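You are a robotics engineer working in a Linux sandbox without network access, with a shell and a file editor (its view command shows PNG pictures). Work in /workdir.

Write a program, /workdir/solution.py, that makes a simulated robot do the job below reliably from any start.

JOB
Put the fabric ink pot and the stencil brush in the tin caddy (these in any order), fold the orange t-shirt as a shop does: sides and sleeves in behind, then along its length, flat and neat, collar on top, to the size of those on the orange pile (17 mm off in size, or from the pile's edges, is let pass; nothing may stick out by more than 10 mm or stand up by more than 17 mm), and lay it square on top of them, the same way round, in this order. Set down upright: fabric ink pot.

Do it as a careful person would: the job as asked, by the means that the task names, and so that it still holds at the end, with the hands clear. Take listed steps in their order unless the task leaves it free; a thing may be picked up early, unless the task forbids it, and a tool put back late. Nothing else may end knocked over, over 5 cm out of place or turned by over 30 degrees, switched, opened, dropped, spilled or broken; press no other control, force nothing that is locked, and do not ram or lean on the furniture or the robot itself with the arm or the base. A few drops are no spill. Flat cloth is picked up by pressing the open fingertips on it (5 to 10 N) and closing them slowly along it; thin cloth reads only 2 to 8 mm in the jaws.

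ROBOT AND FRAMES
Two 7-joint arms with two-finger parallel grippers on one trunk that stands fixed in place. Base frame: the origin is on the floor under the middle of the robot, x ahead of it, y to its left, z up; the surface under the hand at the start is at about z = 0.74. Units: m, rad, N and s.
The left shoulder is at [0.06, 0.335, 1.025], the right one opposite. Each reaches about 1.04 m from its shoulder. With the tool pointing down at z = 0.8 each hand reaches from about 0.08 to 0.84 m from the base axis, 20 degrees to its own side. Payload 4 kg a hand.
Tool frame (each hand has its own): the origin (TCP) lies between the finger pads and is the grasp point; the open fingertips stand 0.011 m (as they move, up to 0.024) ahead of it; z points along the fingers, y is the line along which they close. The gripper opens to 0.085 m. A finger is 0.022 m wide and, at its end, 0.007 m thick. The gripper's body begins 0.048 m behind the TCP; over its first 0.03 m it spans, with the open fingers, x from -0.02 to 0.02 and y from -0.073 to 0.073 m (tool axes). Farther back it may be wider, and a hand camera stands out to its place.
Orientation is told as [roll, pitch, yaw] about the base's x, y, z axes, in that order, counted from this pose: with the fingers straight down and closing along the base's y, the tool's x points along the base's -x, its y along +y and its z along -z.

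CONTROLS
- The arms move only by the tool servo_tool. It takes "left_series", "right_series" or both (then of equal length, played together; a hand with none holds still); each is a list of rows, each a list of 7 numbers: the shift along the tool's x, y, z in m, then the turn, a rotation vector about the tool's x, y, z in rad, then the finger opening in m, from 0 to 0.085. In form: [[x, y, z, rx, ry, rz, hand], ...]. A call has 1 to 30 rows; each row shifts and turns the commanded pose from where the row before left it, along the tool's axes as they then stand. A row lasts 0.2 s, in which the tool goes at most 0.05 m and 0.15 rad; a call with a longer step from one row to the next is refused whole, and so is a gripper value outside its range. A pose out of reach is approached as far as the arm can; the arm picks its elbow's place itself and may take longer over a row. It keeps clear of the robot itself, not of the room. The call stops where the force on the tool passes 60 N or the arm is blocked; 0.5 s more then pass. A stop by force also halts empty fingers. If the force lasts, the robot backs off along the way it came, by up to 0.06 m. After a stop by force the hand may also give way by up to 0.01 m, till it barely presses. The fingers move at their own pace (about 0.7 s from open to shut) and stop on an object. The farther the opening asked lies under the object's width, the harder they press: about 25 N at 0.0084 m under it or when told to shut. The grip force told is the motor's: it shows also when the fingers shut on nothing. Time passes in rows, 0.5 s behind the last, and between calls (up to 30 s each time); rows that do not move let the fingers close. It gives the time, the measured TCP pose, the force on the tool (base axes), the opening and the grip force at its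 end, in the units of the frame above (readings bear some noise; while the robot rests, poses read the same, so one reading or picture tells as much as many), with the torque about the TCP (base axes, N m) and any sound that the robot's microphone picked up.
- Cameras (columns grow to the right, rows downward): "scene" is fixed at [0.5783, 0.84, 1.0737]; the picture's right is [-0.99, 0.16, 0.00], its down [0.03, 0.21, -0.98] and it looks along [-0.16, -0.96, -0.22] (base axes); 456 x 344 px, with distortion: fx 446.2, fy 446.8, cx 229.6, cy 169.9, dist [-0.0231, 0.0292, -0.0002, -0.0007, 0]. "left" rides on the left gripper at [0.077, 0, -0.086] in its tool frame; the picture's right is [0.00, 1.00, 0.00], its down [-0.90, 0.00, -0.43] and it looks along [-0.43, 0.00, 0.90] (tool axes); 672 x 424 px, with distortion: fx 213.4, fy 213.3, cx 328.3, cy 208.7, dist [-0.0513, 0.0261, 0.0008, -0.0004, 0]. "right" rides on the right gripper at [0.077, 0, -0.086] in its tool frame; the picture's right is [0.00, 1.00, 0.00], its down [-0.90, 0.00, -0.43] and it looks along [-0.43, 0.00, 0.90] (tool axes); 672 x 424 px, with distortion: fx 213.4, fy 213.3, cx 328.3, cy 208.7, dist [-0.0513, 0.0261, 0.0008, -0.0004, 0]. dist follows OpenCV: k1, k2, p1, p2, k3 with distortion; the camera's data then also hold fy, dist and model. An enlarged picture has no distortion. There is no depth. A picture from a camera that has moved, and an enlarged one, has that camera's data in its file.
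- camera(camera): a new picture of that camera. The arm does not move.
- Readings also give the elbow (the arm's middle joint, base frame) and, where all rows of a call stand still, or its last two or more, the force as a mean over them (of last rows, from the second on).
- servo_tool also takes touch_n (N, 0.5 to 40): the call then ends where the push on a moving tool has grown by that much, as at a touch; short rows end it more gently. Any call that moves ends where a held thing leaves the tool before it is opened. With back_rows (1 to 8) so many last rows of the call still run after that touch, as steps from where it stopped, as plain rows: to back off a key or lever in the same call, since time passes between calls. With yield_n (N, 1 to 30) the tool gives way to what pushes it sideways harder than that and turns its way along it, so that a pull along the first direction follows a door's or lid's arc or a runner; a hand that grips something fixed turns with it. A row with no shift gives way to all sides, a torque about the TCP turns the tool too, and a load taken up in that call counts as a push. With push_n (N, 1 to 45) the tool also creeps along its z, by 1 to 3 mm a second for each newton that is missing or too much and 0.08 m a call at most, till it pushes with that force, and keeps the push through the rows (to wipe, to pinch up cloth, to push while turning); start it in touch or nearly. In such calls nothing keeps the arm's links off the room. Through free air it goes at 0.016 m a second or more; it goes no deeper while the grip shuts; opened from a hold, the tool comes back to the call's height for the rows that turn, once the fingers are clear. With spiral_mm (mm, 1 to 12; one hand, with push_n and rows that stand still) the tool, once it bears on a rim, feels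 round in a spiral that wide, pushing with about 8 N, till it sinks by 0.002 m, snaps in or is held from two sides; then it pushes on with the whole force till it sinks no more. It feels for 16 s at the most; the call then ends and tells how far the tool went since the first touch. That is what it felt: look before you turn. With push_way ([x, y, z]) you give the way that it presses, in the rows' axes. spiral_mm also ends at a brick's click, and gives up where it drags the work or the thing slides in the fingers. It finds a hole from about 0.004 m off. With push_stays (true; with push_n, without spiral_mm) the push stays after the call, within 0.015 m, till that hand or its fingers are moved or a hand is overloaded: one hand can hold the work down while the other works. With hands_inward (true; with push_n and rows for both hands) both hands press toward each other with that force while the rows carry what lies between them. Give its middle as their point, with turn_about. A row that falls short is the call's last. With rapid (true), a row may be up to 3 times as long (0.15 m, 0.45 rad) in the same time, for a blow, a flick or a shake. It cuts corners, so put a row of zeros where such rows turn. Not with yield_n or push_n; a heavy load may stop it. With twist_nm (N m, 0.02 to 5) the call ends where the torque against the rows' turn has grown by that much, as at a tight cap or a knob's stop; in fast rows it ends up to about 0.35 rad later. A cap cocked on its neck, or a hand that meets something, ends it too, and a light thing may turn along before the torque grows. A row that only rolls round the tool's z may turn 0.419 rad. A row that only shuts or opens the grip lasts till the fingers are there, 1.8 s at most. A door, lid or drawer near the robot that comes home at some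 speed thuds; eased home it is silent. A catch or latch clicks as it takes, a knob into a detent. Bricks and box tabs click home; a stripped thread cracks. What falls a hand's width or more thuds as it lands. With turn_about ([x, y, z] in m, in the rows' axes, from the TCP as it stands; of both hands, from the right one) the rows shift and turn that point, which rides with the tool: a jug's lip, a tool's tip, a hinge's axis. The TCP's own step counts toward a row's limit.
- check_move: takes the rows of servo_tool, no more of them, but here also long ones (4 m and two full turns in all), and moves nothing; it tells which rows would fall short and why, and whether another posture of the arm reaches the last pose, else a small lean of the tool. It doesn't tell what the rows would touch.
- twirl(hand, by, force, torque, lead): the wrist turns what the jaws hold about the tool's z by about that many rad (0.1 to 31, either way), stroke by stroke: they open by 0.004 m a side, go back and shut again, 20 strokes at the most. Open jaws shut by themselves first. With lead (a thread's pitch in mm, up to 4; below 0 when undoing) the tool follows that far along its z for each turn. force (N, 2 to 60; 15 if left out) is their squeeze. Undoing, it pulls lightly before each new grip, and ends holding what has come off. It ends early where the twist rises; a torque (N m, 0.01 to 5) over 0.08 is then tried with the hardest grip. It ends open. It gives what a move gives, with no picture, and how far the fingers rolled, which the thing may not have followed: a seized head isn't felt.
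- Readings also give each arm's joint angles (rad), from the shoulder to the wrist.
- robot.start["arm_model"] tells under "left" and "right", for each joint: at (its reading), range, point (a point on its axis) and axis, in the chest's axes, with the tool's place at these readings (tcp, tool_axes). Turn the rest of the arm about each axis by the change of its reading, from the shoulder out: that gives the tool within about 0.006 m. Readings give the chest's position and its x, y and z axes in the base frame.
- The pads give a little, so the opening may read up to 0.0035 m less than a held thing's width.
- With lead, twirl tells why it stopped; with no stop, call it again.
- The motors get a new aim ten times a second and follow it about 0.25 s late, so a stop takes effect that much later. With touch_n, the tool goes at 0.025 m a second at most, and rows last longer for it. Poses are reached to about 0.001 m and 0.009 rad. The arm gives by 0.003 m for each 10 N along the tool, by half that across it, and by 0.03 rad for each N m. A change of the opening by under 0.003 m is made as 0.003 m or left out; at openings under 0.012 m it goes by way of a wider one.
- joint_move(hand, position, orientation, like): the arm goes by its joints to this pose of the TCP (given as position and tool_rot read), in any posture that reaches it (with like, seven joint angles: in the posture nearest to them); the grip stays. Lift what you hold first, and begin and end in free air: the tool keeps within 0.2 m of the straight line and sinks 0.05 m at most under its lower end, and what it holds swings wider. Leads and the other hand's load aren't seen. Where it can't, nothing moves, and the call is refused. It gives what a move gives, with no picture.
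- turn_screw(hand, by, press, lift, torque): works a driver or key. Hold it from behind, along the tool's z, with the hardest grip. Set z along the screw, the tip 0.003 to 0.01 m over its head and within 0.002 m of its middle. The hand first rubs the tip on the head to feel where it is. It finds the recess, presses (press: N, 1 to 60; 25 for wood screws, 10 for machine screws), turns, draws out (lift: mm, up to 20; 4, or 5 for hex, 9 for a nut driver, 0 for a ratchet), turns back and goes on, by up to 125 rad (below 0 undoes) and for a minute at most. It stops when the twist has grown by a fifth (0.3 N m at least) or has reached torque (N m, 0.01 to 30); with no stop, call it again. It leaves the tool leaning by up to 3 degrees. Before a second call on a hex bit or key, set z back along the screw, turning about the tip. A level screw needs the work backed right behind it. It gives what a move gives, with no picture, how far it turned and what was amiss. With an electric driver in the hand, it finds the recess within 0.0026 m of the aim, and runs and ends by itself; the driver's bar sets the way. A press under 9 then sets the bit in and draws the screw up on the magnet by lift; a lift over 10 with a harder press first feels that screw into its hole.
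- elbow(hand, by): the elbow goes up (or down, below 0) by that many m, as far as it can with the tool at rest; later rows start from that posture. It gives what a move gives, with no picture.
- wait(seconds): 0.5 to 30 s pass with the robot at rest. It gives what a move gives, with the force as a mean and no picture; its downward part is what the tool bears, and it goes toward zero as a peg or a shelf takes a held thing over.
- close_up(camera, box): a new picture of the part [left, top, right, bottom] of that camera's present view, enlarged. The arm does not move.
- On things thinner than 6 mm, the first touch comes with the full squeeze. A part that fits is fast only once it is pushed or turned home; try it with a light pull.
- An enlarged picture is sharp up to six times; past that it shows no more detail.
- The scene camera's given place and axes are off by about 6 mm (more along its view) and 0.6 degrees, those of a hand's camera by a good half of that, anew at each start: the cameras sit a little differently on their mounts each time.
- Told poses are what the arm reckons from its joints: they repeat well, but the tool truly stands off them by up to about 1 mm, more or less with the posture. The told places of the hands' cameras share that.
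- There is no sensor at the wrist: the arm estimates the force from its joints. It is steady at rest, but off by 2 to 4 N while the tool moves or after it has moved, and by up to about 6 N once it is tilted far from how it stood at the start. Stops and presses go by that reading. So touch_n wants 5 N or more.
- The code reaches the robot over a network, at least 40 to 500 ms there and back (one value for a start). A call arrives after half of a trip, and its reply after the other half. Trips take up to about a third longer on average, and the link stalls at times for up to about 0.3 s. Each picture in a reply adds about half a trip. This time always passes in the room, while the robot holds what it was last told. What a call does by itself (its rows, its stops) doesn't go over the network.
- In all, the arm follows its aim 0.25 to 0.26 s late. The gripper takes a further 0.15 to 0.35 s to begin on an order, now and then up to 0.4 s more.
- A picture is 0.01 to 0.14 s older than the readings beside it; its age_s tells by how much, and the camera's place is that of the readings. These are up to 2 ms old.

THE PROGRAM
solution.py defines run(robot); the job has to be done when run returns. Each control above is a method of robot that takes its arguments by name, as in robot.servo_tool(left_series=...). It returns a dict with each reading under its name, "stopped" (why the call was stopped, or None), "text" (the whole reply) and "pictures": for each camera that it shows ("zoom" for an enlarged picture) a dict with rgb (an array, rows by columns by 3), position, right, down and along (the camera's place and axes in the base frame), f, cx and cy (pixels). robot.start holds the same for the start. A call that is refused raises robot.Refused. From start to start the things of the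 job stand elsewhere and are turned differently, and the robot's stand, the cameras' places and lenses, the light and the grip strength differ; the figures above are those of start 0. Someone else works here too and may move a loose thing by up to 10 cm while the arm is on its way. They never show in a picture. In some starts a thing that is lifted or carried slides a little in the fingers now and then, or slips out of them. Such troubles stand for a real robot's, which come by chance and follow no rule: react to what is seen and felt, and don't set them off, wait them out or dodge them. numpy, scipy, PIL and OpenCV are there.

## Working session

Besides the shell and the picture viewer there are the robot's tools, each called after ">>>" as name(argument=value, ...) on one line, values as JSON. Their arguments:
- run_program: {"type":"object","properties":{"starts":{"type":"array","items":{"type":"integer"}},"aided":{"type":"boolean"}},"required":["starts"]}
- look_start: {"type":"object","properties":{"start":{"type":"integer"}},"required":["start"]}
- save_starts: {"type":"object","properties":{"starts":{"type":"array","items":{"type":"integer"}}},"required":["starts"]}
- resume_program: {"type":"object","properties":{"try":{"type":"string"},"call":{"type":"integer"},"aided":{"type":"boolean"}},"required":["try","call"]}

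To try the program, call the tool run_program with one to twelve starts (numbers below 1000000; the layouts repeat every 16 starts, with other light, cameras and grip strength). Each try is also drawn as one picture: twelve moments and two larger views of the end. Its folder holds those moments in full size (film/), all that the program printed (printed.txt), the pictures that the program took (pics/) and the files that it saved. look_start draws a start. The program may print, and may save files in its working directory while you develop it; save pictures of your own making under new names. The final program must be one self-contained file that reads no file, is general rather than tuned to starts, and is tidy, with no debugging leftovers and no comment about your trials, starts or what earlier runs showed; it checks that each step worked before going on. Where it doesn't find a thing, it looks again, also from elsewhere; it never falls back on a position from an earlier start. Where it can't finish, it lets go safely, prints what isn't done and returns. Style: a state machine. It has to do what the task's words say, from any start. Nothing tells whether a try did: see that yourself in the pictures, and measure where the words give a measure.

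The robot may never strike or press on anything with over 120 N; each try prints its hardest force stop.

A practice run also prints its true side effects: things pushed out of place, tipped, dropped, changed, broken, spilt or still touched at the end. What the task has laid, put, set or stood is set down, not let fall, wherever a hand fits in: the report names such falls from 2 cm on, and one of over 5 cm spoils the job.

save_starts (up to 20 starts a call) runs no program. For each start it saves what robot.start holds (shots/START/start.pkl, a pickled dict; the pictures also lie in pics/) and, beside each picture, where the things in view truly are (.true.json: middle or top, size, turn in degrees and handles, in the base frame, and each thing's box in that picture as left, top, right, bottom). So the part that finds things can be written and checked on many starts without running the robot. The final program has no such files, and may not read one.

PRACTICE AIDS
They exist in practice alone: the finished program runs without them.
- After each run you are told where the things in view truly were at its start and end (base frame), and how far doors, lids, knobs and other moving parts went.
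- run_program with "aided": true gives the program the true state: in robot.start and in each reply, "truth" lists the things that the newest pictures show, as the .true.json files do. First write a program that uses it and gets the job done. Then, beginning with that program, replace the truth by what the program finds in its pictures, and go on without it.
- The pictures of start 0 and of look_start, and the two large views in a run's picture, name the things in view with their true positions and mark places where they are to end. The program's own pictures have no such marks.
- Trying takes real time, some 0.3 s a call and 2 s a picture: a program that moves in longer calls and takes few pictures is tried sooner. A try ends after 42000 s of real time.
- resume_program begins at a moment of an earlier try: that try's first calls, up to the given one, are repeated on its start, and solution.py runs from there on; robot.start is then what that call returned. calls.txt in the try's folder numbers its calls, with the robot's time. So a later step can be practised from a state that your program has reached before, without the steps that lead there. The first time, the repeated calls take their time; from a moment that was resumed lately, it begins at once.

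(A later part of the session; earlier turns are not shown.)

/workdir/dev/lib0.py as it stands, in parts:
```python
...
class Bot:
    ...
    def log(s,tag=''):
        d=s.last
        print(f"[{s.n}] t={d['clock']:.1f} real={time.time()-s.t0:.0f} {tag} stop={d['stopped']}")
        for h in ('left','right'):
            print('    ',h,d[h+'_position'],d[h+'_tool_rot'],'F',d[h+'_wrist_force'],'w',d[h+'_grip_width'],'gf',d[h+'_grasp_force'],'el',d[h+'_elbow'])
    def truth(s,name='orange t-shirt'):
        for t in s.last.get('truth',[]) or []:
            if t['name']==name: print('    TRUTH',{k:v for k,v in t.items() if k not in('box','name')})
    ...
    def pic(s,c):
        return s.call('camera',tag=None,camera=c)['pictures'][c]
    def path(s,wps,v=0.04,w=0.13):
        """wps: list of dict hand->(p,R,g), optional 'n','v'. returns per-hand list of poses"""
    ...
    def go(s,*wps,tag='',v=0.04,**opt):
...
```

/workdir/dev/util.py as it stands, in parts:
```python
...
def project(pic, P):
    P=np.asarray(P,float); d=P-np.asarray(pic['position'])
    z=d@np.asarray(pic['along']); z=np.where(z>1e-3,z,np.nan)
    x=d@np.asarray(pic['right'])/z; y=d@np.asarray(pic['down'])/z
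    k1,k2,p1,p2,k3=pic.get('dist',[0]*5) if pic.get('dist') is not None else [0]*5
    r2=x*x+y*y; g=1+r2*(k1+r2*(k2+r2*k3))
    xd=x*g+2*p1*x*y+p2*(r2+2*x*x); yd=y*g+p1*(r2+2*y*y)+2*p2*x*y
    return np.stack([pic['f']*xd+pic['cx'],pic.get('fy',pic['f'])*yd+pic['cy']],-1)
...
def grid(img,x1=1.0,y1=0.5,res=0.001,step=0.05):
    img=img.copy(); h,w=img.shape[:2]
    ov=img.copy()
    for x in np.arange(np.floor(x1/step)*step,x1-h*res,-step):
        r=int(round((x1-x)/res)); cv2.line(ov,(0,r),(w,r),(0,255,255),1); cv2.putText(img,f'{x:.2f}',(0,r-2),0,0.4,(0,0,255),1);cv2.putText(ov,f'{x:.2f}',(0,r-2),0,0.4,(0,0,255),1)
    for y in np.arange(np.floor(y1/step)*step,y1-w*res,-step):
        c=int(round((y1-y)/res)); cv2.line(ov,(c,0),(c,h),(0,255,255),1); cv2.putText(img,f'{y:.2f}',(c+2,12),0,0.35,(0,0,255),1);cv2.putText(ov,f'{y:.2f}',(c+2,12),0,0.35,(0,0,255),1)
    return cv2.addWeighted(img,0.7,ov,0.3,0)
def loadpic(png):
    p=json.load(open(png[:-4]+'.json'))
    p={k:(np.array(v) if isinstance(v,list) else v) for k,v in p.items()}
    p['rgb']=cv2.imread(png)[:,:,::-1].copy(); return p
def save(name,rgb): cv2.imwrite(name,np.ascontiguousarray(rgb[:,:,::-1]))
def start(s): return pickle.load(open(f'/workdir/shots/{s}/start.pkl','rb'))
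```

View /workdir/tmp/m.png

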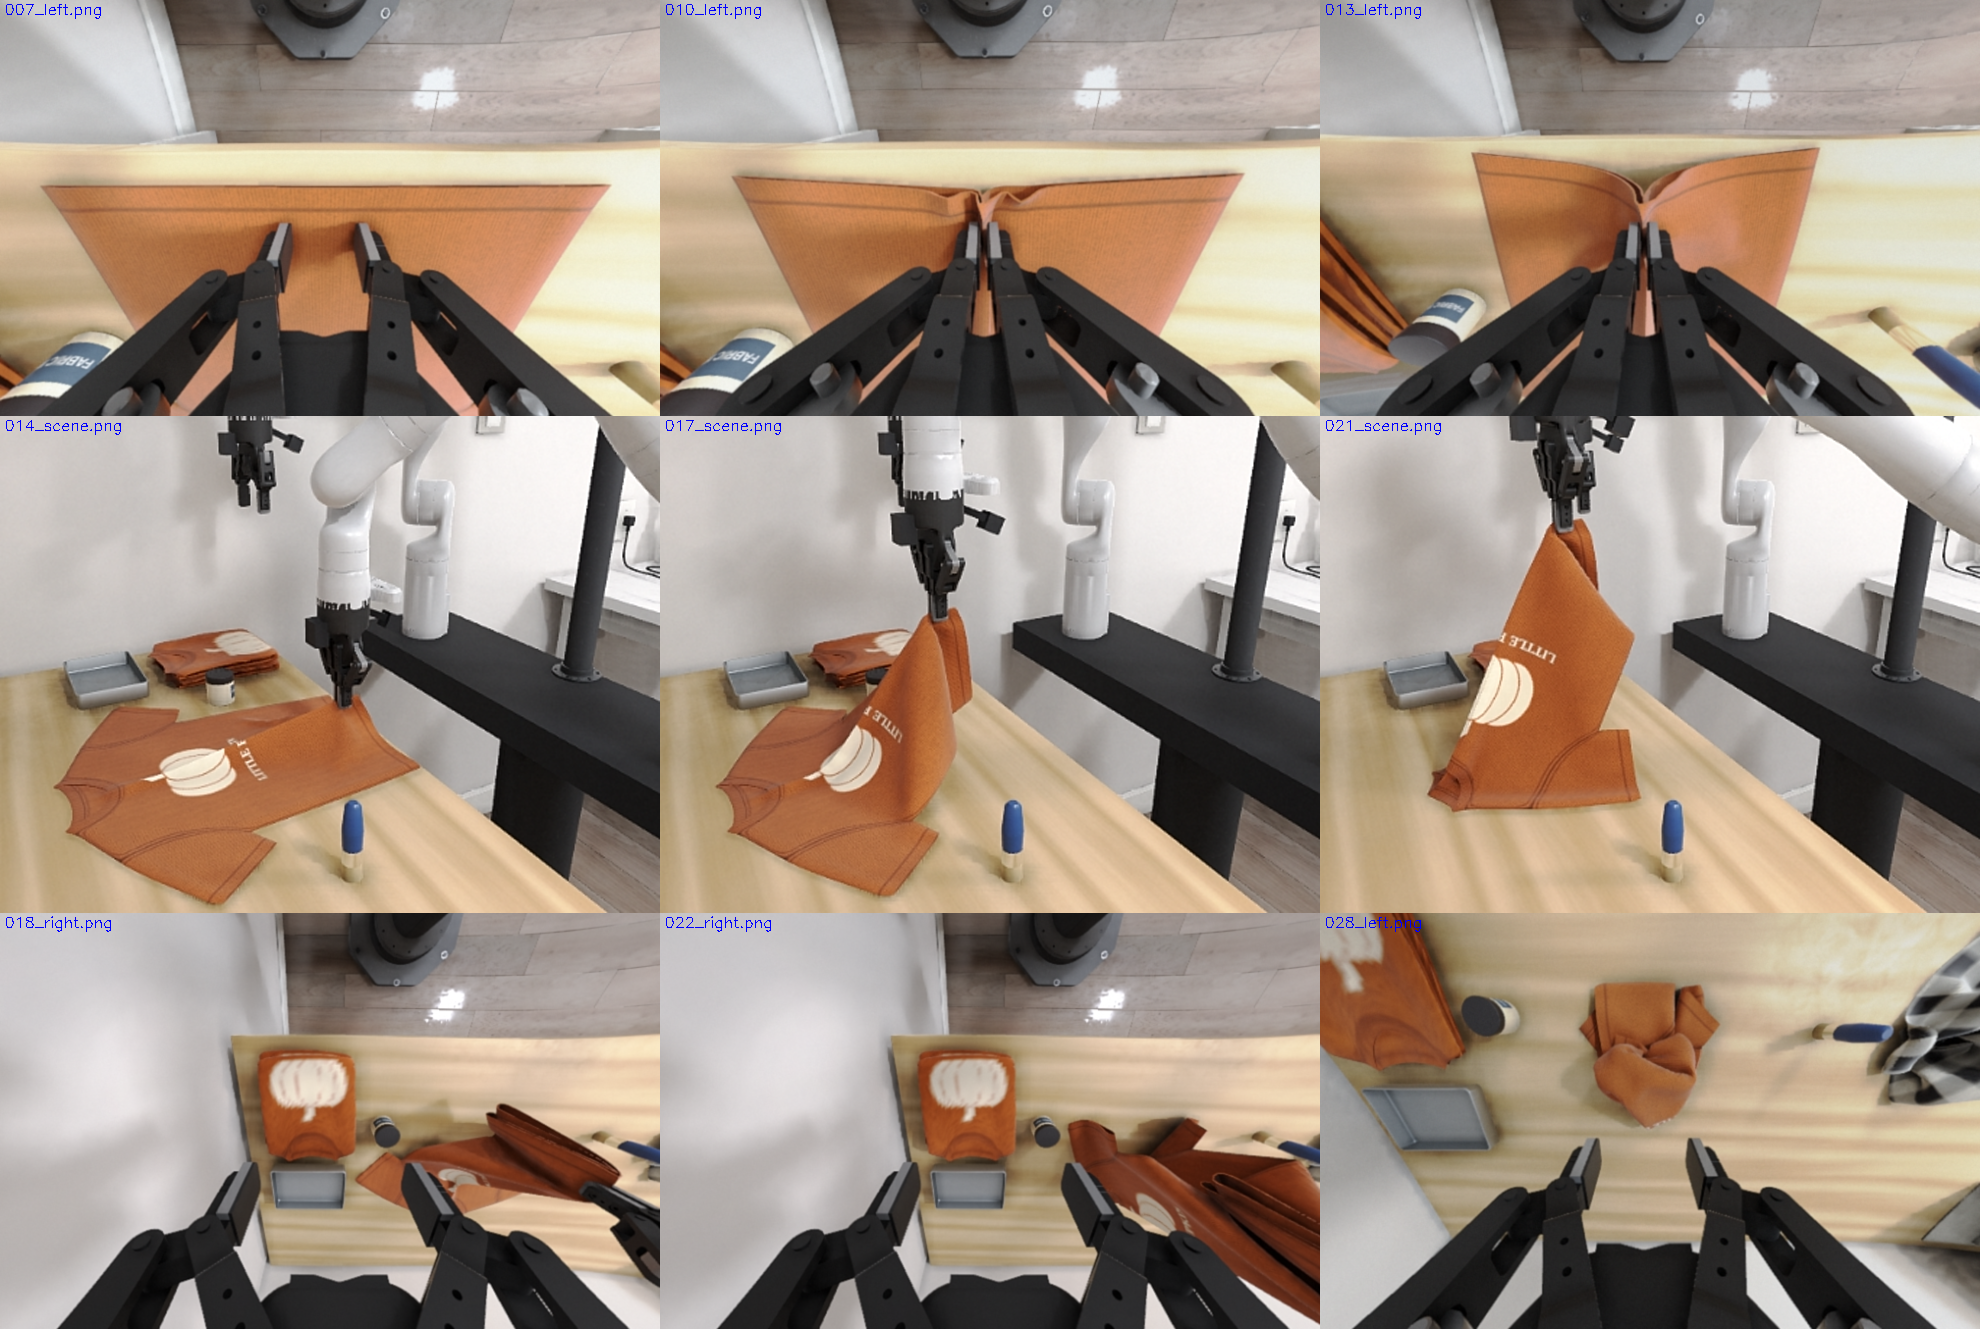

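```bash
cd /workdir; cat > dev/kin.py <<'EOF'
import numpy as np, pickle
from scipy.spatial.transform import Rotation as Rot
from scipy.optimize import least_squares
S=pickle.load(open('/workdir/shots/1/start.pkl','rb')); M=S['arm_model']; C=np.array(S['chest position'])
R0=np.diag([-1.0,1.0,-1.0])
def down(yaw=0,pitch=0,roll=0): return Rot.from_euler('zyx',np.radians([yaw,pitch,roll])).as_matrix()@R0
def fk(h,q):
    m=M[h]; R=np.eye(3); t=np.zeros(3); pts=[]
    for i in range(7):
        p=np.array(m['point'][i]); pts.append(R@p+t+C)
        Q=Rot.from_rotvec(np.array(m['axis'][i])*(q[i]-m['at'][i])).as_matrix()
        t=R@(p-Q@p)+t; R=R@Q
    return R@np.array(m['tcp'])+t+C, R@np.array(m['tool_axes']).T, np.array(pts)
def ik(h,p,R,q0=None):
    m=M[h]; q0=np.array(m['at'] if q0 is None else q0); lo,hi=np.array(m['range']).T; lo=lo.copy();hi=hi.copy(); lo[6]=-10;hi[6]=10
    def f(q):
        a,B,_=fk(h,q); return np.r_[a-p,0.3*Rot.from_matrix(B.T@R).as_rotvec(),0.002*(q-q0)]
    r=least_squares(f,np.clip(q0,lo+1e-3,hi-1e-3),bounds=(lo,hi),max_nfev=60)
    return r.x,np.linalg.norm(r.fun[:6])
if __name__=='__main__':
    np.set_printoptions(precision=2,suppress=True,linewidth=150)
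    for h in M:
        _,_,P=fk(h,M[h]['at']); print(h,np.linalg.norm(P[3]-P[1]),np.linalg.norm(P[5]-P[3]),np.linalg.norm(fk(h,M[h]['at'])[0]-P[5]))
    for x in (0.82,0.87):
        for y,z in((0.17,0.765),(0.09,0.765),(0.04,0.765),(-0.02,0.765),(0.14,0.94),(0.05,0.94),(-0.06,0.94)):
            out=[]
            for a in (15,20,25,30,35,40,45,50,60):
                q,e=ik('left',np.array([x,y,z]),down(0,-a)); out.append(f'{a}:'+(f'q4={q[3]:.2f},q6={q[5]:.2f}' if e<0.001 else '--'))
            print(x,y,z,out)
EOF
python3 dev/kin.py
python3 -c "
import sys; sys.path.insert(0,'dev')
from util import *
import glob
ims=[]
for s in (0,2,8,1):
    d=start(s); p=d['pictures']['scene']; c=np.array(d['left_position'])
    xs=np.arange(0.13,-0.13,-0.0005); zs=np.arange(0.2,-0.04,-0.0005)
    Z,X=np.meshgrid(zs,xs,indexing='ij')
    uv=project(p,np.stack([X+c[0],X*0+c[1],Z+c[2]],-1)).astype(np.float32)
    ims.append(grid(cv2.remap(p['rgb'],uv[...,0],uv[...,1],cv2.INTER_CUBIC),x1=0.2,y1=0.13,res=0.0005,step=0.02))
p=loadpic('runs/002_start1/pics/017_scene.png'); c=np.array([0.551,-0.0057,0.9661])
uv=project(p,np.stack([X+c[0],X*0+c[1],Z+c[2]],-1)).astype(np.float32)
ims[1]=grid(cv2.remap(p['rgb'],uv[...,0],uv[...,1],cv2.INTER_CUBIC),x1=0.2,y1=0.13,res=0.0005,step=0.02)
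save('tmp/a.png',np.vstack([np.hstack(ims[:2]),np.hstack(ims[2:])]))
"
```

```text
left 0.4207759736486863 0.3144212620037011 0.3095000323101759
right 0.42077762535572166 0.3144494394970359 0.30950210015442536
0.82 0.17 0.765 ['15:q4=0.62,q6=1.04', '20:q4=0.82,q6=0.84', '25:q4=0.98,q6=0.66', '30:q4=1.11,q6=0.48', '35:q4=1.23,q6=0.29', '40:q4=1.33,q6=0.10', '45:q4=1.38,q6=0.65', '50:q4=1.45,q6=0.80', '60:q4=1.57,q6=-0.53']
0.82 0.09 0.765 ['15:q4=0.37,q6=1.18', '20:q4=0.64,q6=0.95', '25:q4=0.83,q6=0.76', '30:q4=0.97,q6=0.59', '35:q4=1.09,q6=0.41', '40:q4=1.20,q6=0.23', '45:q4=1.27,q6=0.53', '50:q4=1.33,q6=0.75', '60:q4=1.42,q6=0.94']
0.82 0.04 0.765 ['15:--', '20:q4=0.45,q6=1.06', '25:q4=0.68,q6=0.85', '30:q4=0.84,q6=0.68', '35:q4=0.98,q6=0.51', '40:q4=1.09,q6=0.34', '45:q4=1.18,q6=0.16', '50:q4=1.23,q6=0.68', '60:q4=1.32,q6=0.93']
0.82 -0.02 0.765 ['15:--', '20:--', '25:q4=0.40,q6=1.01', '30:q4=0.63,q6=0.81', '35:q4=0.79,q6=0.65', '40:q4=0.91,q6=0.50', '45:q4=1.02,q6=0.33', '50:q4=1.09,q6=0.23', '60:q4=1.17,q6=0.85']
0.82 0.14 0.94 ['15:--', '20:q4=0.50,q6=1.26', '25:q4=0.74,q6=1.05', '30:q4=0.91,q6=0.87', '35:q4=1.06,q6=0.71', '40:q4=1.18,q6=0.54', '45:q4=1.30,q6=0.36', '50:q4=1.40,q6=0.15', '60:q4=1.52,q6=0.83']
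0.82 0.05 0.94 ['15:--', '20:--', '25:q4=0.45,q6=1.21', '30:q4=0.69,q6=1.01', '35:q4=0.86,q6=0.84', '40:q4=1.01,q6=0.68', '45:q4=1.13,q6=0.52', '50:q4=1.23,q6=0.34', '60:q4=1.37,q6=0.77']
0.82 -0.06 0.94 ['15:--', '20:--', '25:--', '30:--', '35:q4=0.39,q6=1.10', '40:q4=0.62,q6=0.91', '45:q4=0.78,q6=0.77', '50:q4=0.91,q6=0.64', '60:q4=1.09,q6=0.51']
0.87 0.17 0.765 ['15:--', '20:q4=0.36,q6=1.08', '25:q4=0.64,q6=0.84', '30:q4=0.82,q6=0.64', '35:q4=0.96,q6=0.46', '40:q4=1.08,q6=0.26', '45:q4=1.19,q6=0.07', '50:q4=1.24,q6=0.63', '60:q4=1.34,q6=0.86']
0.87 0.09 0.765 ['15:--', '20:--', '25:q4=0.40,q6=0.98', '30:q4=0.64,q6=0.76', '35:q4=0.81,q6=0.58', '40:q4=0.94,q6=0.40', '45:q4=1.05,q6=0.21', '50:q4=1.11,q6=0.52', '60:q4=1.22,q6=0.82']
0.87 0.04 0.765 ['15:--', '20:--', '25:--', '30:q4=0.45,q6=0.88', '35:q4=0.66,q6=0.68', '40:q4=0.81,q6=0.50', '45:q4=0.93,q6=0.33', '50:q4=1.02,q6=0.16', '60:q4=1.11,q6=0.77']
0.87 -0.02 0.765 ['15:--', '20:--', '25:--', '30:--', '35:q4=0.37,q6=0.85', '40:q4=0.58,q6=0.66', '45:q4=0.73,q6=0.50', '50:q4=0.84,q6=0.34', '60:q4=0.95,q6=0.65']
0.87 0.14 0.94 ['15:--', '20:--', '25:q4=0.19,q6=1.32', '30:q4=0.56,q6=1.04', '35:q4=0.77,q6=0.84', '40:q4=0.93,q6=0.66', '45:q4=1.06,q6=0.48', '50:q4=1.18,q6=0.29', '60:q4=1.33,q6=0.68']
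0.87 0.05 0.94 ['15:--', '20:--', '25:--', '30:q4=0.06,q6=1.30', '35:q4=0.50,q6=0.99', '40:q4=0.71,q6=0.80', '45:q4=0.87,q6=0.63', '50:q4=1.00,q6=0.47', '60:q4=1.17,q6=0.57']
0.87 -0.06 0.94 ['15:--', '20:--', '25:--', '30:--', '35:--', '40:--', '45:q4=0.40,q6=0.92', '50:q4=0.60,q6=0.74', '60:q4=0.85,q6=0.48']
```

View /workdir/tmp/a.png

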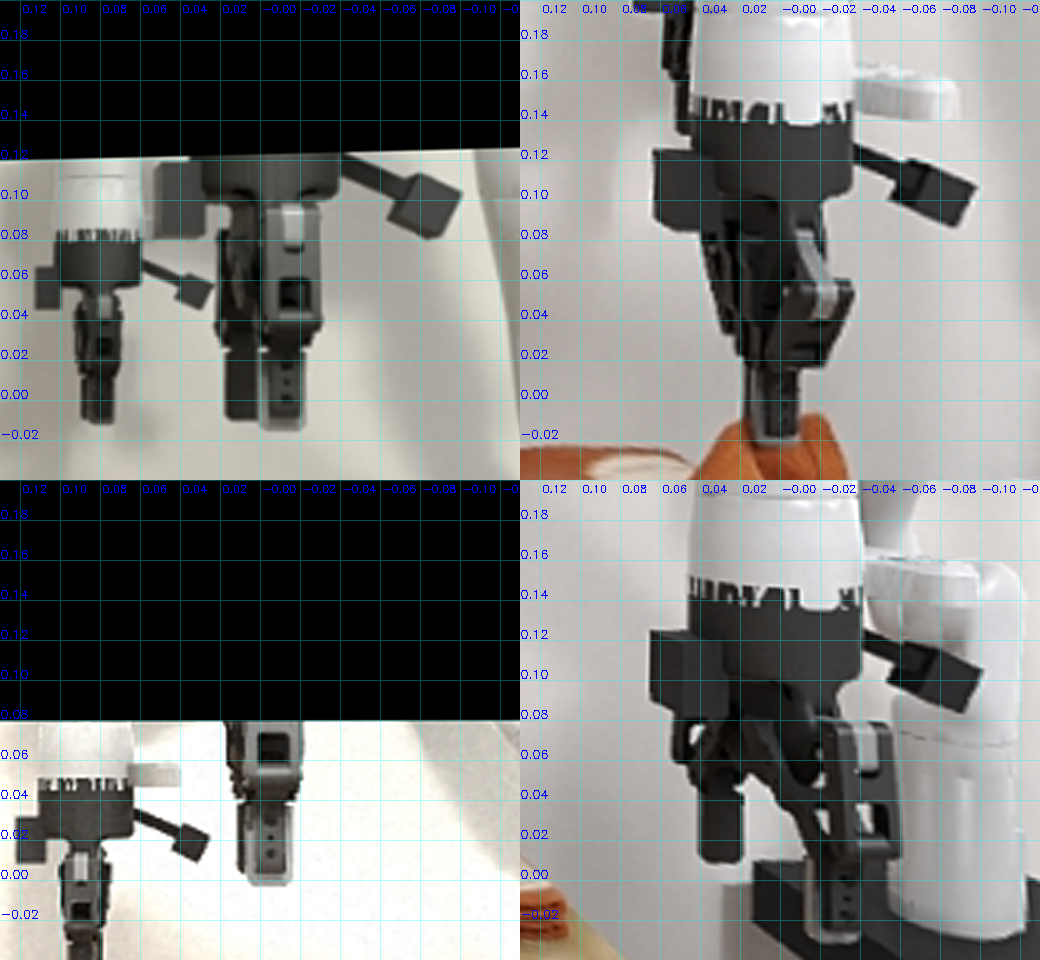

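```bash
cd /workdir; cat > dev/e2.py <<'EOF'
def shirt(b):
    for t in b.last['truth']:
        if t['name']=='orange t-shirt': return t
def tipz(deg,w=0.04):
    a=np.radians(abs(deg)); return 0.0225*np.cos(a)+0.011*np.sin(a)
def tcp(tip,R): return np.array(tip)-R[:,2]*0.0225
def side(b,yf,s,xn,xf,op,roll,y_top,y_end,H):
    """s=+1: flap on +y side"""
    RL=down(0,-30); RR=down(0,0)
    zl=0.7445+0.0055; zr=0.7445
    def both(y,z,g=None,ro=0,**k):
        A=down(0,-30,ro); B=down(0,0,ro)
        return {'left':(tcp([xf,y,zl+z],A),A,g),'right':(tcp([xn,y,zr+z],B),B,g),**k}
    b.go(both(yf,0.10,op),both(yf,0.003,op,v=0.03),tag='approach')
    b.go({'left':(None,None,op),'right':(None,None,op),'n':3},{'left':(None,None,0.0),'right':(None,None,0.0),'n':4},push_n=7,tag='pinch')
    b.pic('left'); b.pic('right'); b.truth()
    b.go(both(yf+(y_top-yf)*0.4,H*0.55),both(y_top,H),v=0.025,tag='lift')
    b.pic('scene'); b.pic('right'); b.truth()
    b.go(both(y_top+s*0.04,H-0.05,ro=-s*roll*0.3),both(y_end-s*0.025,0.04,ro=-s*roll),both(y_end,0.012,ro=-s*roll),v=0.018,tag='lay')
    b.pic('scene'); b.pic('right'); b.truth()
    b.go({'left':(None,None,0.022),'right':(None,None,0.022),'n':1},both(y_end+s*0.05*np.tan(np.radians(roll)),0.06,ro=-s*roll,v=0.02),
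         {'left':([0.55,y_end-s*0.09+0.05,1.08],down(0,-10),0.085),'right':([0.42,-0.22,0.95],down(),0.085)},tag='release')
    b.pic('left'); b.pic('scene'); b.truth()
def run(robot):
    b=Bot(robot); b.log('start')
    var=0 if abs(robot.start['left_position'][0]-0.5208)<0.002 else 1
    op,roll=((0.04,0),(0.028,25))[var]
    b.go({'left':([0.55,0.12,1.05],down(0,-10),0.085),'right':([0.43,-0.15,0.95],down(),0.085)})
    b.pic('left'); t=shirt(b); cy=t['neck'][1]
    yf=cy+0.092
    side(b,yf,1,0.44,0.815,op,roll,yf-0.09,yf+0.08,0.185)
    t=shirt(b); cy=t['neck'][1]; dx=t['neck'][0]-0.849
    yf=cy-0.092
    side(b,yf,-1,0.44+dx,0.815+dx,op,roll,yf+0.16,yf,0.175)
EOF
cat dev/lib0.py dev/e2.py > solution.py
```

```text
(no output)
```

>>> run_program(starts=[1,12], aided=true)

```text
start 1: the program ran to its end; ended at 43 s after 28 calls; force stops 0; side effects: none; picture: runs/003_start1/film.png
truly, at the start (base frame, m): fabric ink pot middle [0.573, -0.209, 0.766], turned -89.0 degrees; tin caddy top [0.735, -0.365, 0.743], turned -90.0 degrees; stencil brush middle [0.595, 0.273, 0.787], turned -57.0 degrees; orange t-shirt middle [0.646, -0.005, 0.742], its own corners (two of the hem, then the upper outer ends) [[0.415, 0.161, 0.742], [0.415, -0.172, 0.742], [0.761, -0.258, 0.743], [0.761, 0.247, 0.743]], the middle of its top edge [0.849, -0.005, 0.742], 100% lying open; folded orange t-shirt middle [0.536, -0.36, 0.771], turned -89.0 degrees; folded orange t-shirt middle [0.535, -0.368, 0.75], turned -91.0 degrees; checked napkin middle [0.607, 0.469, 0.76], its own corners [[0.706, 0.527, 0.741], [0.653, 0.406, 0.741], [0.652, 0.416, 0.756], [0.493, 0.545, 0.741]], 28% lying open; tin caddy middle [0.735, -0.365, 0.755], turned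 -90.0 degrees
truly, at the end (base frame, m): fabric ink pot middle [0.573, -0.209, 0.766], turned -89.0 degrees; tin caddy top [0.735, -0.365, 0.743], turned -90.0 degrees; stencil brush middle [0.595, 0.273, 0.787], turned -57.0 degrees; orange t-shirt middle [0.645, 0.006, 0.745], its own corners (two of the hem, then the upper outer ends) [[0.413, 0.14, 0.742], [0.417, -0.058, 0.741], [0.746, -0.009, 0.741], [0.762, 0.224, 0.743]], the middle of its top edge [0.842, -0.024, 0.751], 78% lying open; folded orange t-shirt middle [0.536, -0.36, 0.771], turned -89.0 degrees; folded orange t-shirt middle [0.535, -0.368, 0.75], turned -91.0 degrees; tin caddy middle [0.735, -0.365, 0.755], turned -90.0 degrees
0.1 el [0.176, 0.0729, 1.0661]
[17] t=27.7 real=56 servo_tool pinch stop=None
     left [0.8114, -0.0982, 0.7679] [-0.004, -0.525, 0.007] F [-1.3, 1.9, 6.5] w 0.0031 gf 26.6 el [0.4059, 0.0918, 1.0478]
     right [0.4405, -0.0968, 0.7664] [0.002, -0.005, -0.003] F [-0.6, -2.6, 7.9] w 0.0031 gf 26.8 el [0.175, 0.0728, 1.0659]
    TRUTH {'centre': [0.649, -0.015, 0.743], 'corners': [[0.768, -0.241, 0.742], [0.764, 0.228, 0.742], [0.417, 0.143, 0.742], [0.418, -0.152, 0.748]], 'top_z': 0.761, 'own_corners': [[0.417, 0.143, 0.742], [0.418, -0.152, 0.748], [0.768, -0.241, 0.742], [0.764, 0.228, 0.742]], 'lies_open': 0.96, 'neck': [0.851, -0.026, 0.742]}
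[20] t=31.6 real=93 servo_tool lift stop=None
     left [0.8037, 0.0631, 0.938] [0.0, -0.518, -0.003] F [-1.4, 1.9, -1.7] w 0.0027 gf 26.9 el [0.3952, 0.2381, 1.2631]
     right [0.439, 0.0526, 0.9305] [0.003, 0.005, 0.005] F [-0.5, -0.2, -0.4] w 0.0031 gf 26.5 el [0.1591, 0.0719, 1.1019]
    TRUTH {'centre': [0.645, 0.077, 0.814], 'corners': [[0.86, 0.055, 0.781], [0.754, 0.233, 0.743], [0.415, 0.15, 0.742], [0.416, 0.035, 0.862]], 'top_z': 0.927, 'own_corners': [[0.415, 0.15, 0.742], [0.416, 0.04, 0.852], [0.76, 0.029, 0.773], [0.764, 0.225, 0.742]], 'lies_open': 0.37, 'neck': [0.842, 0.053, 0.832]}
[23] t=36.3 real=136 servo_tool lay stop=None
     left [0.8039, -0.0955, 0.7802] [0.01, -0.524, -0.002] F [-1.7, 2.4, -0.9] w 0.0027 gf 26.8 el [0.4089, 0.1011, 1.08]
     right [0.4407, -0.0982, 0.779] [-0.004, 0.001, 0.0] F [-1.0, -0.7, 0.8] w 0.0031 gf 26.7 el [0.175, 0.0709, 1.0851]
    TRUTH {'centre': [0.645, 0.007, 0.746], 'corners': [[0.857, -0.074, 0.743], [0.762, 0.224, 0.743], [0.413, 0.14, 0.742], [0.417, -0.105, 0.745]], 'top_z': 0.77, 'own_corners': [[0.413, 0.14, 0.742], [0.417, -0.058, 0.741], [0.746, -0.009, 0.741], [0.762, 0.224, 0.743]], 'lies_open': 0.76, 'neck': [0.843, -0.024, 0.75]}
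[26] t=41.7 real=162 servo_tool release stop=None
     left [0.5509, 0.0445, 1.0804] [-0.007, -0.178, -0.002] F [0.5, 1.3, -0.6] w 0.0853 gf 0.1 el [0.274, 0.2691, 1.3821]
     right [0.4204, -0.2206, 0.9502] [0.002, 0.0, 0.004] F [-0.7, -0.8, 1.7] w 0.0853 gf 0.2 el [0.2109, 0.0099, 1.2211]
    TRUTH {'centre': [0.645, 0.006, 0.745], 'corners': [[0.832, -0.114, 0.747], [0.762, 0.224, 0.743], [0.413, 0.14, 0.742], [0.418, -0.118, 0.753]], 'top_z': 0.762, 'own_corners': [[0.413, 0.14, 0.742], [0.417, -0.058, 0.741], [0.746, -0.009, 0.741], [0.762, 0.224, 0.743]], 'lies_open': 0.78, 'neck': [0.842, -0.024, 0.751]}

start 12: the program ran to its end; ended at 37 s after 28 calls; force stops 0; side effects: none; picture: runs/003_start12/film.png
truly, at the start (base frame, m): fabric ink pot middle [0.56, -0.204, 0.766], turned -90.0 degrees; tin caddy top [0.735, -0.365, 0.743], turned -90.0 degrees; stencil brush middle [0.536, 0.324, 0.752], turned -72.0 degrees; orange t-shirt middle [0.646, -0.005, 0.742], its own corners (two of the hem, then the upper outer ends) [[0.415, 0.161, 0.742], [0.415, -0.172, 0.742], [0.761, -0.258, 0.743], [0.761, 0.247, 0.743]], the middle of its top edge [0.849, -0.005, 0.742], 100% lying open; folded orange t-shirt middle [0.536, -0.36, 0.771], turned -89.0 degrees; folded orange t-shirt middle [0.535, -0.368, 0.75], turned -91.0 degrees; tin caddy middle [0.735, -0.365, 0.755], turned -90.0 degrees
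truly, at the end (base frame, m): fabric ink pot middle [0.56, -0.204, 0.766], turned -90.0 degrees; stencil brush middle [0.536, 0.324, 0.752], turned -72.0 degrees; orange t-shirt middle [0.645, 0.081, 0.748], its own corners (two of the hem, then the upper outer ends) [[0.413, 0.101, 0.742], [0.418, 0.043, 0.741], [0.761, 0.1, 0.745], [0.746, 0.05, 0.741]], the middle of its top edge [0.838, 0.083, 0.742], 52% lying open; folded orange t-shirt middle [0.536, -0.36, 0.771], turned -89.0 degrees; folded orange t-shirt middle [0.535, -0.368, 0.75], turned -91.0 degrees; tin caddy middle [0.735, -0.365, 0.755], turned -90.0 degrees
w 0.0283 gf 0.0 el [0.3828, -0.2459, 1.281]
[17] t=28.8 real=196 servo_tool pinch stop=None
     left [0.8094, -0.0108, 0.7691] [-0.002, -0.538, -0.002] F [0.3, 1.2, 6.9] w 0.0023 gf 22.8 el [0.423, 0.166, 1.1601]
     right [0.4383, -0.0095, 0.7663] [0.0, -0.009, 0.005] F [-2.2, 1.5, 7.4] w 0.0039 gf 22.8 el [0.3831, -0.243, 1.2801]
    TRUTH {'centre': [0.65, 0.047, 0.745], 'corners': [[0.774, -0.155, 0.747], [0.834, 0.166, 0.751], [0.419, 0.166, 0.755], [0.422, -0.077, 0.748]], 'top_z': 0.761, 'own_corners': [[0.417, 0.115, 0.742], [0.422, -0.077, 0.748], [0.774, -0.155, 0.747], [0.749, 0.052, 0.741]], 'lies_open': 0.75, 'neck': [0.849, 0.07, 0.742]}
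[20] t=31.5 real=247 servo_tool lift stop=None
     left [0.8008, 0.1492, 0.936] [0.0, -0.513, -0.003] F [0.6, 0.1, -1.5] w 0.0021 gf 23.4 el [0.384, 0.295, 1.2909]
     right [0.438, 0.1475, 0.938] [-0.005, 0.009, 0.003] F [-2.9, 0.4, 1.3] w 0.0039 gf 23.1 el [0.34, -0.147, 1.28]
    TRUTH {'centre': [0.645, 0.144, 0.816], 'corners': [[0.769, 0.053, 0.744], [0.855, 0.18, 0.783], [0.414, 0.181, 0.752], [0.412, 0.117, 0.742]], 'top_z': 0.927, 'own_corners': [[0.412, 0.117, 0.742], [0.417, 0.136, 0.849], [0.762, 0.105, 0.769], [0.748, 0.05, 0.741]], 'lies_open': 0.27, 'neck': [0.842, 0.165, 0.832]}
[23] t=35.2 real=318 servo_tool lay stop=None
     left [0.8008, -0.0018, 0.7987] [0.494, -0.476, -0.237] F [0.8, 0.4, -1.4] w 0.0021 gf 22.7 el [0.3989, 0.081, 1.037]
     right [0.4359, -0.0112, 0.7856] [0.441, -0.002, -0.005] F [-1.4, 0.0, -0.3] w 0.0036 gf 22.6 el [0.3901, -0.3651, 1.2841]
    TRUTH {'centre': [0.644, 0.08, 0.751], 'corners': [[0.856, 0.035, 0.763], [0.828, 0.179, 0.743], [0.412, 0.166, 0.752], [0.418, -0.006, 0.752]], 'top_z': 0.784, 'own_corners': [[0.413, 0.101, 0.742], [0.417, 0.042, 0.742], [0.761, 0.1, 0.745], [0.746, 0.05, 0.741]], 'lies_open': 0.5, 'neck': [0.839, 0.081, 0.742]}
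[26] t=37.1 real=336 servo_tool release stop=None
     left [0.7988, -0.0076, 0.8036] [0.487, -0.476, -0.244] F [0.7, -0.1, -1.7] w 0.0221 gf 0.1 el [0.3969, 0.0791, 1.041]
     right [0.4371, -0.0222, 0.7989] [0.44, -0.003, -0.005] F [-1.4, 1.4, -1.2] w 0.0216 gf 0.0 el [0.3829, -0.3811, 1.2901]
    TRUTH {'centre': [0.645, 0.081, 0.748], 'corners': [[0.839, 0.011, 0.752], [0.828, 0.18, 0.742], [0.412, 0.166, 0.752], [0.421, -0.019, 0.752]], 'top_z': 0.766, 'own_corners': [[0.413, 0.101, 0.742], [0.418, 0.043, 0.741], [0.761, 0.1, 0.745], [0.746, 0.05, 0.741]], 'lies_open': 0.52, 'neck': [0.838, 0.083, 0.742]}
```

```bash
cd /workdir; ls runs; cut -c1-330 runs/003*/printed.txt
```

```text
002_start1
003_start1
003_start12
[0] t=0.0 real=0 start stop=None
     left [0.5208, 0.1579, 0.976] [0.0, 0.0, 0.002] F [0.0, 0.0, 0.0] w 0.0853 gf 0.0 el [0.2751, 0.326, 1.3861]
     right [0.5125, -0.3892, 1.0768] [0.002, -0.003, 0.0] F [0.0, 0.0, 0.0] w 0.0853 gf 0.1 el [0.235, -0.2411, 1.3971]
[1] t=2.3 real=1 servo_tool  stop=None
     left [0.5502, 0.1201, 1.0508] [0.004, -0.175, 0.002] F [-0.9, 0.7, -0.6] w 0.0853 gf 0.0 el [0.249, 0.3079, 1.4]
     right [0.4301, -0.15, 0.9492] [-0.002, -0.002, 0.0] F [-0.8, -1.9, 0.1] w 0.0853 gf 0.1 el [0.138, -0.078, 1.353]
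[3] t=6.2 real=4 servo_tool approach stop=None
     left [0.8028, 0.0862, 0.8689] [-0.003, -0.52, -0.003] F [-1.5, 1.6, -0.3] w 0.0401 gf 0.1 el [0.4019, 0.2429, 1.2551]
     right [0.4374, 0.0592, 0.8778] [0.005, 0.002, 0.007] F [0.0, 0.2, 0.6] w 0.0405 gf 0.1 el [0.1568, 0.0789, 1.0489]
[4] t=8.8 real=6 servo_tool pinch stop=None
     left [0.8079, 0.0859, 0.8591] [-0.003, -0.52, -0.003] F [-0.9, 1.1, -0.3] w 0.0 gf 22.0 el [0.4066, 0.2411, 1.2459]
     right [0.4377, 0.0593, 0.8649] [0.004, 0.002, 0.007] F [-0.2, 0.1, -0.4] w 0.0 gf 21.8 el [0.154, 0.0802, 1.0422]
    TRUTH {'centre': [0.646, -0.005, 0.742], 'corners': [[0.761, -0.258, 0.743], [0.761, 0.247, 0.743], [0.415, 0.161, 0.742], [0.415, -0.172, 0.742]], 'top_z': 0.748, 'own_corners': [[0.415, 0.161, 0.742], [0.415, -0.172, 0.742], [0.761, -0.258, 0.743], [0.761, 0.247, 0.743]], 'lies_open': 1.0, 'neck': [0.849, -0.005, 0.742]}
[7] t=12.4 real=10 servo_tool lift stop=None
     left [0.8047, -0.0021, 0.9542] [0.0, -0.527, 0.003] F [-1.0, -0.2, -0.9] w 0.0 gf 21.9 el [0.3939, 0.1812, 1.2329]
     right [0.4395, -0.0034, 0.9517] [0.0, -0.004, 0.0] F [-0.4, -0.8, 0.8] w 0.0 gf 21.8 el [0.1409, 0.0539, 1.178]
    TRUTH {'centre': [0.646, -0.005, 0.742], 'corners': [[0.761, -0.258, 0.743], [0.761, 0.247, 0.743], [0.415, 0.161, 0.742], [0.415, -0.172, 0.742]], 'top_z': 0.748, 'own_corners': [[0.415, 0.161, 0.742], [0.415, -0.172, 0.742], [0.761, -0.258, 0.743], [0.761, 0.247, 0.743]], 'lies_open': 1.0, 'neck': [0.849, -0.005, 0.742]}
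[10] t=16.4 real=13 servo_tool lay stop=None
     left [0.804, 0.0622, 0.8802] [0.0, -0.527, 0.003] F [0.6, 1.7, -0.7] w 0.0 gf 21.9 el [0.4018, 0.2301, 1.2479]
     right [0.4394, 0.0573, 0.8824] [0.0, 0.002, -0.002] F [0.5, -0.6, -0.2] w 0.0 gf 22.1 el [0.1578, 0.0778, 1.054]
    TRUTH {'centre': [0.646, -0.005, 0.742], 'corners': [[0.761, -0.258, 0.743], [0.761, 0.247, 0.743], [0.415, 0.161, 0.742], [0.415, -0.172, 0.742]], 'top_z': 0.748, 'own_corners': [[0.415, 0.161, 0.742], [0.415, -0.172, 0.742], [0.761, -0.258, 0.743], [0.761, 0.247, 0.743]], 'lies_open': 1.0, 'neck': [0.849, -0.005, 0.742]}
[13] t=19.2 real=16 servo_tool release stop=None
     left [0.8039, 0.0773, 0.8736] [0.0, -0.527, -0.005] F [-0.7, 2.5, -1.6] w 0.0221 gf 0.0 el [0.403, 0.2409, 1.2521]
     right [0.4394, 0.0573, 0.8824] [0.0, 0.001, 0.007] F [0.7, -0.6, -0.1] w 0.0221 gf 0.0 el [0.1578, 0.0778, 1.054]
    TRUTH {'centre': [0.646, -0.005, 0.742], 'corners': [[0.761, -0.258, 0.743], [0.761, 0.247, 0.743], [0.415, 0.161, 0.742], [0.415, -0.172, 0.742]], 'top_z': 0.748, 'own_corners': [[0.415, 0.161, 0.742], [0.415, -0.172, 0.742], [0.761, -0.258, 0.743], [0.761, 0.247, 0.743]], 'lies_open': 1.0, 'neck': [0.849, -0.005, 0.742]}
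[16] t=23.0 real=20 servo_tool approach stop=None
     left [0.8041, -0.0968, 0.7731] [-0.002, -0.52, 0.005] F [-0.4, 0.9, 0.8] w 0.0394 gf 0.1 el [0.404, 0.0951, 1.081]
     right [0.44, -0.0965, 0.7687] [0.002, 0.002, 0.0] F [-0.7, -0.4, 0.3] w 0.0405 gf 0.1 el [0.176, 0.0729, 1.0661]
[17] t=27.7 real=56 servo_tool pinch stop=None
     left [0.8114, -0.0982, 0.7679] [-0.004, -0.525, 0.007] F [-1.3, 1.9, 6.5] w 0.0031 gf 26.6 el [0.4059, 0.0918, 1.0478]
     right [0.4405, -0.0968, 0.7664] [0.002, -0.005, -0.003] F [-0.6, -2.6, 7.9] w 0.0031 gf 26.8 el [0.175, 0.0728, 1.0659]
    TRUTH {'centre': [0.649, -0.015, 0.743], 'corners': [[0.768, -0.241, 0.742], [0.764, 0.228, 0.742], [0.417, 0.143, 0.742], [0.418, -0.152, 0.748]], 'top_z': 0.761, 'own_corners': [[0.417, 0.143, 0.742], [0.418, -0.152, 0.748], [0.768, -0.241, 0.742], [0.764, 0.228, 0.742]], 'lies_open': 0.96, 'neck': [0.851, -0.026, 0.742]}
[20] t=31.6 real=93 servo_tool lift stop=None
     left [0.8037, 0.0631, 0.938] [0.0, -0.518, -0.003] F [-1.4, 1.9, -1.7] w 0.0027 gf 26.9 el [0.3952, 0.2381, 1.2631]
     right [0.439, 0.0526, 0.9305] [0.003, 0.005, 0.005] F [-0.5, -0.2, -0.4] w 0.0031 gf 26.5 el [0.1591, 0.0719, 1.1019]
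    TRUTH {'centre': [0.645, 0.077, 0.814], 'corners': [[0.86, 0.055, 0.781], [0.754, 0.233, 0.743], [0.415, 0.15, 0.742], [0.416, 0.035, 0.862]], 'top_z': 0.927, 'own_corners': [[0.415, 0.15, 0.742], [0.416, 0.04, 0.852], [0.76, 0.029, 0.773], [0.764, 0.225, 0.742]], 'lies_open': 0.37, 'neck': [0.842, 0.053, 0.832]}
[23] t=36.3 real=136 servo_tool lay stop=None
     left [0.8039, -0.0955, 0.7802] [0.01, -0.524, -0.002] F [-1.7, 2.4, -0.9] w 0.0027 gf 26.8 el [0.4089, 0.1011, 1.08]
     right [0.4407, -0.0982, 0.779] [-0.004, 0.001, 0.0] F [-1.0, -0.7, 0.8] w 0.0031 gf 26.7 el [0.175, 0.0709, 1.0851]
    TRUTH {'centre': [0.645, 0.007, 0.746], 'corners': [[0.857, -0.074, 0.743], [0.762, 0.224, 0.743], [0.413, 0.14, 0.742], [0.417, -0.105, 0.745]], 'top_z': 0.77, 'own_corners': [[0.413, 0.14, 0.742], [0.417, -0.058, 0.741], [0.746, -0.009, 0.741], [0.762, 0.224, 0.743]], 'lies_open': 0.76, 'neck': [0.843, -0.024, 0.75]}
[26] t=41.7 real=162 servo_tool release stop=None
     left [0.5509, 0.0445, 1.0804] [-0.007, -0.178, -0.002] F [0.5, 1.3, -0.6] w 0.0853 gf 0.1 el [0.274, 0.2691, 1.3821]
     right [0.4204, -0.2206, 0.9502] [0.002, 0.0, 0.004] F [-0.7, -0.8, 1.7] w 0.0853 gf 0.2 el [0.2109, 0.0099, 1.2211]
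    TRUTH {'centre': [0.645, 0.006, 0.745], 'corners': [[0.832, -0.114, 0.747], [0.762, 0.224, 0.743], [0.413, 0.14, 0.742], [0.418, -0.118, 0.753]], 'top_z': 0.762, 'own_corners': [[0.413, 0.14, 0.742], [0.417, -0.058, 0.741], [0.746, -0.009, 0.741], [0.762, 0.224, 0.743]], 'lies_open': 0.78, 'neck': [0.842, -0.024, 0.751]}
[0] t=0.0 real=0 start stop=None
     left [0.4265, 0.1721, 1.0617] [0.002, -0.002, 0.0] F [0.0, 0.0, 0.0] w 0.0853 gf 0.0 el [0.167, 0.3399, 1.4319]
     right [0.4864, -0.2433, 0.9891] [0.0, -0.002, 0.0] F [0.0, 0.0, 0.0] w 0.0853 gf 0.0 el [0.253, -0.437, 1.383]
[1] t=1.5 real=1 servo_tool  stop=None
     left [0.55, 0.1197, 1.0496] [-0.005, -0.173, 0.002] F [0.6, 0.4, -0.4] w 0.0853 gf 0.0 el [0.2512, 0.312, 1.3988]
     right [0.4296, -0.1503, 0.9502] [-0.002, -0.002, 0.0] F [-0.9, 0.8, 0.8] w 0.0853 gf 0.1 el [0.2678, -0.388, 1.3859]
[3] t=4.7 real=5 servo_tool approach stop=None
     left [0.8036, 0.0878, 0.7733] [0.004, -0.524, 0.001] F [-0.3, -0.6, -1.1] w 0.0276 gf 0.1 el [0.424, 0.2292, 1.2101]
     right [0.4401, 0.0876, 0.7701] [0.0, 0.005, 0.0] F [-0.5, 0.1, -0.1] w 0.0283 gf 0.0 el [0.386, -0.1759, 1.241]
[4] t=12.6 real=73 servo_tool pinch stop=None
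     left [0.8115, 0.087, 0.7691] [-0.003, -0.532, 0.0] F [-1.3, -1.0, 7.2] w 0.0031 gf 22.9 el [0.428, 0.2289, 1.2021]
     right [0.4412, 0.089, 0.7663] [0.009, -0.002, -0.005] F [0.5, 0.2, 6.8] w 0.0052 gf 3.4 el [0.387, -0.1759, 1.241]
    TRUTH {'centre': [0.649, 0.001, 0.743], 'corners': [[0.762, -0.246, 0.742], [0.769, 0.234, 0.742], [0.418, 0.151, 0.742], [0.416, -0.158, 0.742]], 'top_z': 0.756, 'own_corners': [[0.418, 0.151, 0.742], [0.416, -0.158, 0.742], [0.762, -0.246, 0.742], [0.769, 0.234, 0.742]], 'lies_open': 1.0, 'neck': [0.852, 0.005, 0.742]}
[7] t=15.9 real=105 servo_tool lift stop=None
     left [0.8046, -0.0026, 0.9469] [0.004, -0.517, -0.002] F [-0.2, 0.2, -0.9] w 0.0029 gf 22.9 el [0.399, 0.1828, 1.2269]
     right [0.4403, -0.0028, 0.9478] [-0.005, 0.004, 0.005] F [-1.2, 1.7, -0.3] w 0.0047 gf 1.9 el [0.326, -0.2791, 1.3469]
    TRUTH {'centre': [0.647, -0.04, 0.822], 'corners': [[0.858, -0.032, 0.792], [0.415, 0.005, 0.902], [0.415, -0.126, 0.744], [0.749, -0.225, 0.743]], 'top_z': 0.935, 'own_corners': [[0.414, 0.0, 0.867], [0.415, -0.126, 0.744], [0.759, -0.218, 0.742], [0.764, 0.02, 0.776]], 'lies_open': 0.48, 'neck': [0.846, -0.021, 0.836]}
[10] t=19.8 real=144 servo_tool lay stop=None
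     left [0.8031, 0.1754, 0.7796] [-0.489, -0.468, 0.239] F [0.7, -0.7, 0.6] w 0.0029 gf 23.0 el [0.4298, 0.427, 1.2]
     right [0.4396, 0.1682, 0.7847] [-0.433, 0.0, -0.002] F [-2.3, 0.2, 0.3] w 0.0047 gf 2.4 el [0.2841, 0.025, 1.0509]
    TRUTH {'centre': [0.648, 0.05, 0.746], 'corners': [[0.768, -0.17, 0.742], [0.833, 0.172, 0.76], [0.416, 0.163, 0.761], [0.419, -0.092, 0.744]], 'top_z': 0.773, 'own_corners': [[0.415, 0.114, 0.742], [0.419, -0.092, 0.744], [0.768, -0.17, 0.742], [0.75, 0.054, 0.741]], 'lies_open': 0.79, 'neck': [0.846, 0.081, 0.742]}
[13] t=21.5 real=158 servo_tool release stop=None
     left [0.8031, 0.1832, 0.7953] [-0.487, -0.468, 0.239] F [0.9, 0.0, -0.5] w 0.0216 gf 0.0 el [0.4241, 0.4349, 1.2082]
     right [0.4386, 0.1692, 0.7868] [-0.431, -0.002, -0.002] F [-1.6, 0.1, 1.1] w 0.0221 gf 0.0 el [0.2829, 0.0261, 1.052]
    TRUTH {'centre': [0.647, 0.05, 0.745], 'corners': [[0.768, -0.17, 0.742], [0.833, 0.177, 0.751], [0.416, 0.171, 0.749], [0.419, -0.092, 0.744]], 'top_z': 0.761, 'own_corners': [[0.415, 0.115, 0.742], [0.419, -0.092, 0.744], [0.768, -0.17, 0.742], [0.75, 0.054, 0.741]], 'lies_open': 0.8, 'neck': [0.846, 0.081, 0.742]}
[16] t=25.0 real=165 servo_tool approach stop=None
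     left [0.8008, -0.0108, 0.7732] [-0.005, -0.53, 0.002] F [0.6, 0.0, -0.4] w 0.0276 gf 0.1 el [0.4189, 0.1671, 1.171]
     right [0.4379, -0.0111, 0.7707] [-0.003, 0.001, 0.007] F [-1.8, 2.7, 0.1] w 0.0283 gf 0.0 el [0.3828, -0.2459, 1.281]
[17] t=28.8 real=196 servo_tool pinch stop=None
     left [0.8094, -0.0108, 0.7691] [-0.002, -0.538, -0.002] F [0.3, 1.2, 6.9] w 0.0023 gf 22.8 el [0.423, 0.166, 1.1601]
     right [0.4383, -0.0095, 0.7663] [0.0, -0.009, 0.005] F [-2.2, 1.5, 7.4] w 0.0039 gf 22.8 el [0.3831, -0.243, 1.2801]
    TRUTH {'centre': [0.65, 0.047, 0.745], 'corners': [[0.774, -0.155, 0.747], [0.834, 0.166, 0.751], [0.419, 0.166, 0.755], [0.422, -0.077, 0.748]], 'top_z': 0.761, 'own_corners': [[0.417, 0.115, 0.742], [0.422, -0.077, 0.748], [0.774, -0.155, 0.747], [0.749, 0.052, 0.741]], 'lies_open': 0.75, 'neck': [0.849, 0.07, 0.742]}
[20] t=31.5 real=247 servo_tool lift stop=None
     left [0.8008, 0.1492, 0.936] [0.0, -0.513, -0.003] F [0.6, 0.1, -1.5] w 0.0021 gf 23.4 el [0.384, 0.295, 1.2909]
     right [0.438, 0.1475, 0.938] [-0.005, 0.009, 0.003] F [-2.9, 0.4, 1.3] w 0.0039 gf 23.1 el [0.34, -0.147, 1.28]
    TRUTH {'centre': [0.645, 0.144, 0.816], 'corners': [[0.769, 0.053, 0.744], [0.855, 0.18, 0.783], [0.414, 0.181, 0.752], [0.412, 0.117, 0.742]], 'top_z': 0.927, 'own_corners': [[0.412, 0.117, 0.742], [0.417, 0.136, 0.849], [0.762, 0.105, 0.769], [0.748, 0.05, 0.741]], 'lies_open': 0.27, 'neck': [0.842, 0.165, 0.832]}
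[23] t=35.2 real=318 servo_tool lay stop=None
     left [0.8008, -0.0018, 0.7987] [0.494, -0.476, -0.237] F [0.8, 0.4, -1.4] w 0.0021 gf 22.7 el [0.3989, 0.081, 1.037]
     right [0.4359, -0.0112, 0.7856] [0.441, -0.002, -0.005] F [-1.4, 0.0, -0.3] w 0.0036 gf 22.6 el [0.3901, -0.3651, 1.2841]
    TRUTH {'centre': [0.644, 0.08, 0.751], 'corners': [[0.856, 0.035, 0.763], [0.828, 0.179, 0.743], [0.412, 0.166, 0.752], [0.418, -0.006, 0.752]], 'top_z': 0.784, 'own_corners': [[0.413, 0.101, 0.742], [0.417, 0.042, 0.742], [0.761, 0.1, 0.745], [0.746, 0.05, 0.741]], 'lies_open': 0.5, 'neck': [0.839, 0.081, 0.742]}
[26] t=37.1 real=336 servo_tool release stop=None
     left [0.7988, -0.0076, 0.8036] [0.487, -0.476, -0.244] F [0.7, -0.1, -1.7] w 0.0221 gf 0.1 el [0.3969, 0.0791, 1.041]
     right [0.4371, -0.0222, 0.7989] [0.44, -0.003, -0.005] F [-1.4, 1.4, -1.2] w 0.0216 gf 0.0 el [0.3829, -0.3811, 1.2901]
    TRUTH {'centre': [0.645, 0.081, 0.748], 'corners': [[0.839, 0.011, 0.752], [0.828, 0.18, 0.742], [0.412, 0.166, 0.752], [0.421, -0.019, 0.752]], 'top_z': 0.766, 'own_corners': [[0.413, 0.101, 0.742], [0.418, 0.043, 0.741], [0.761, 0.1, 0.745], [0.746, 0.05, 0.741]], 'lies_open': 0.52, 'neck': [0.838, 0.083, 0.742]}
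```

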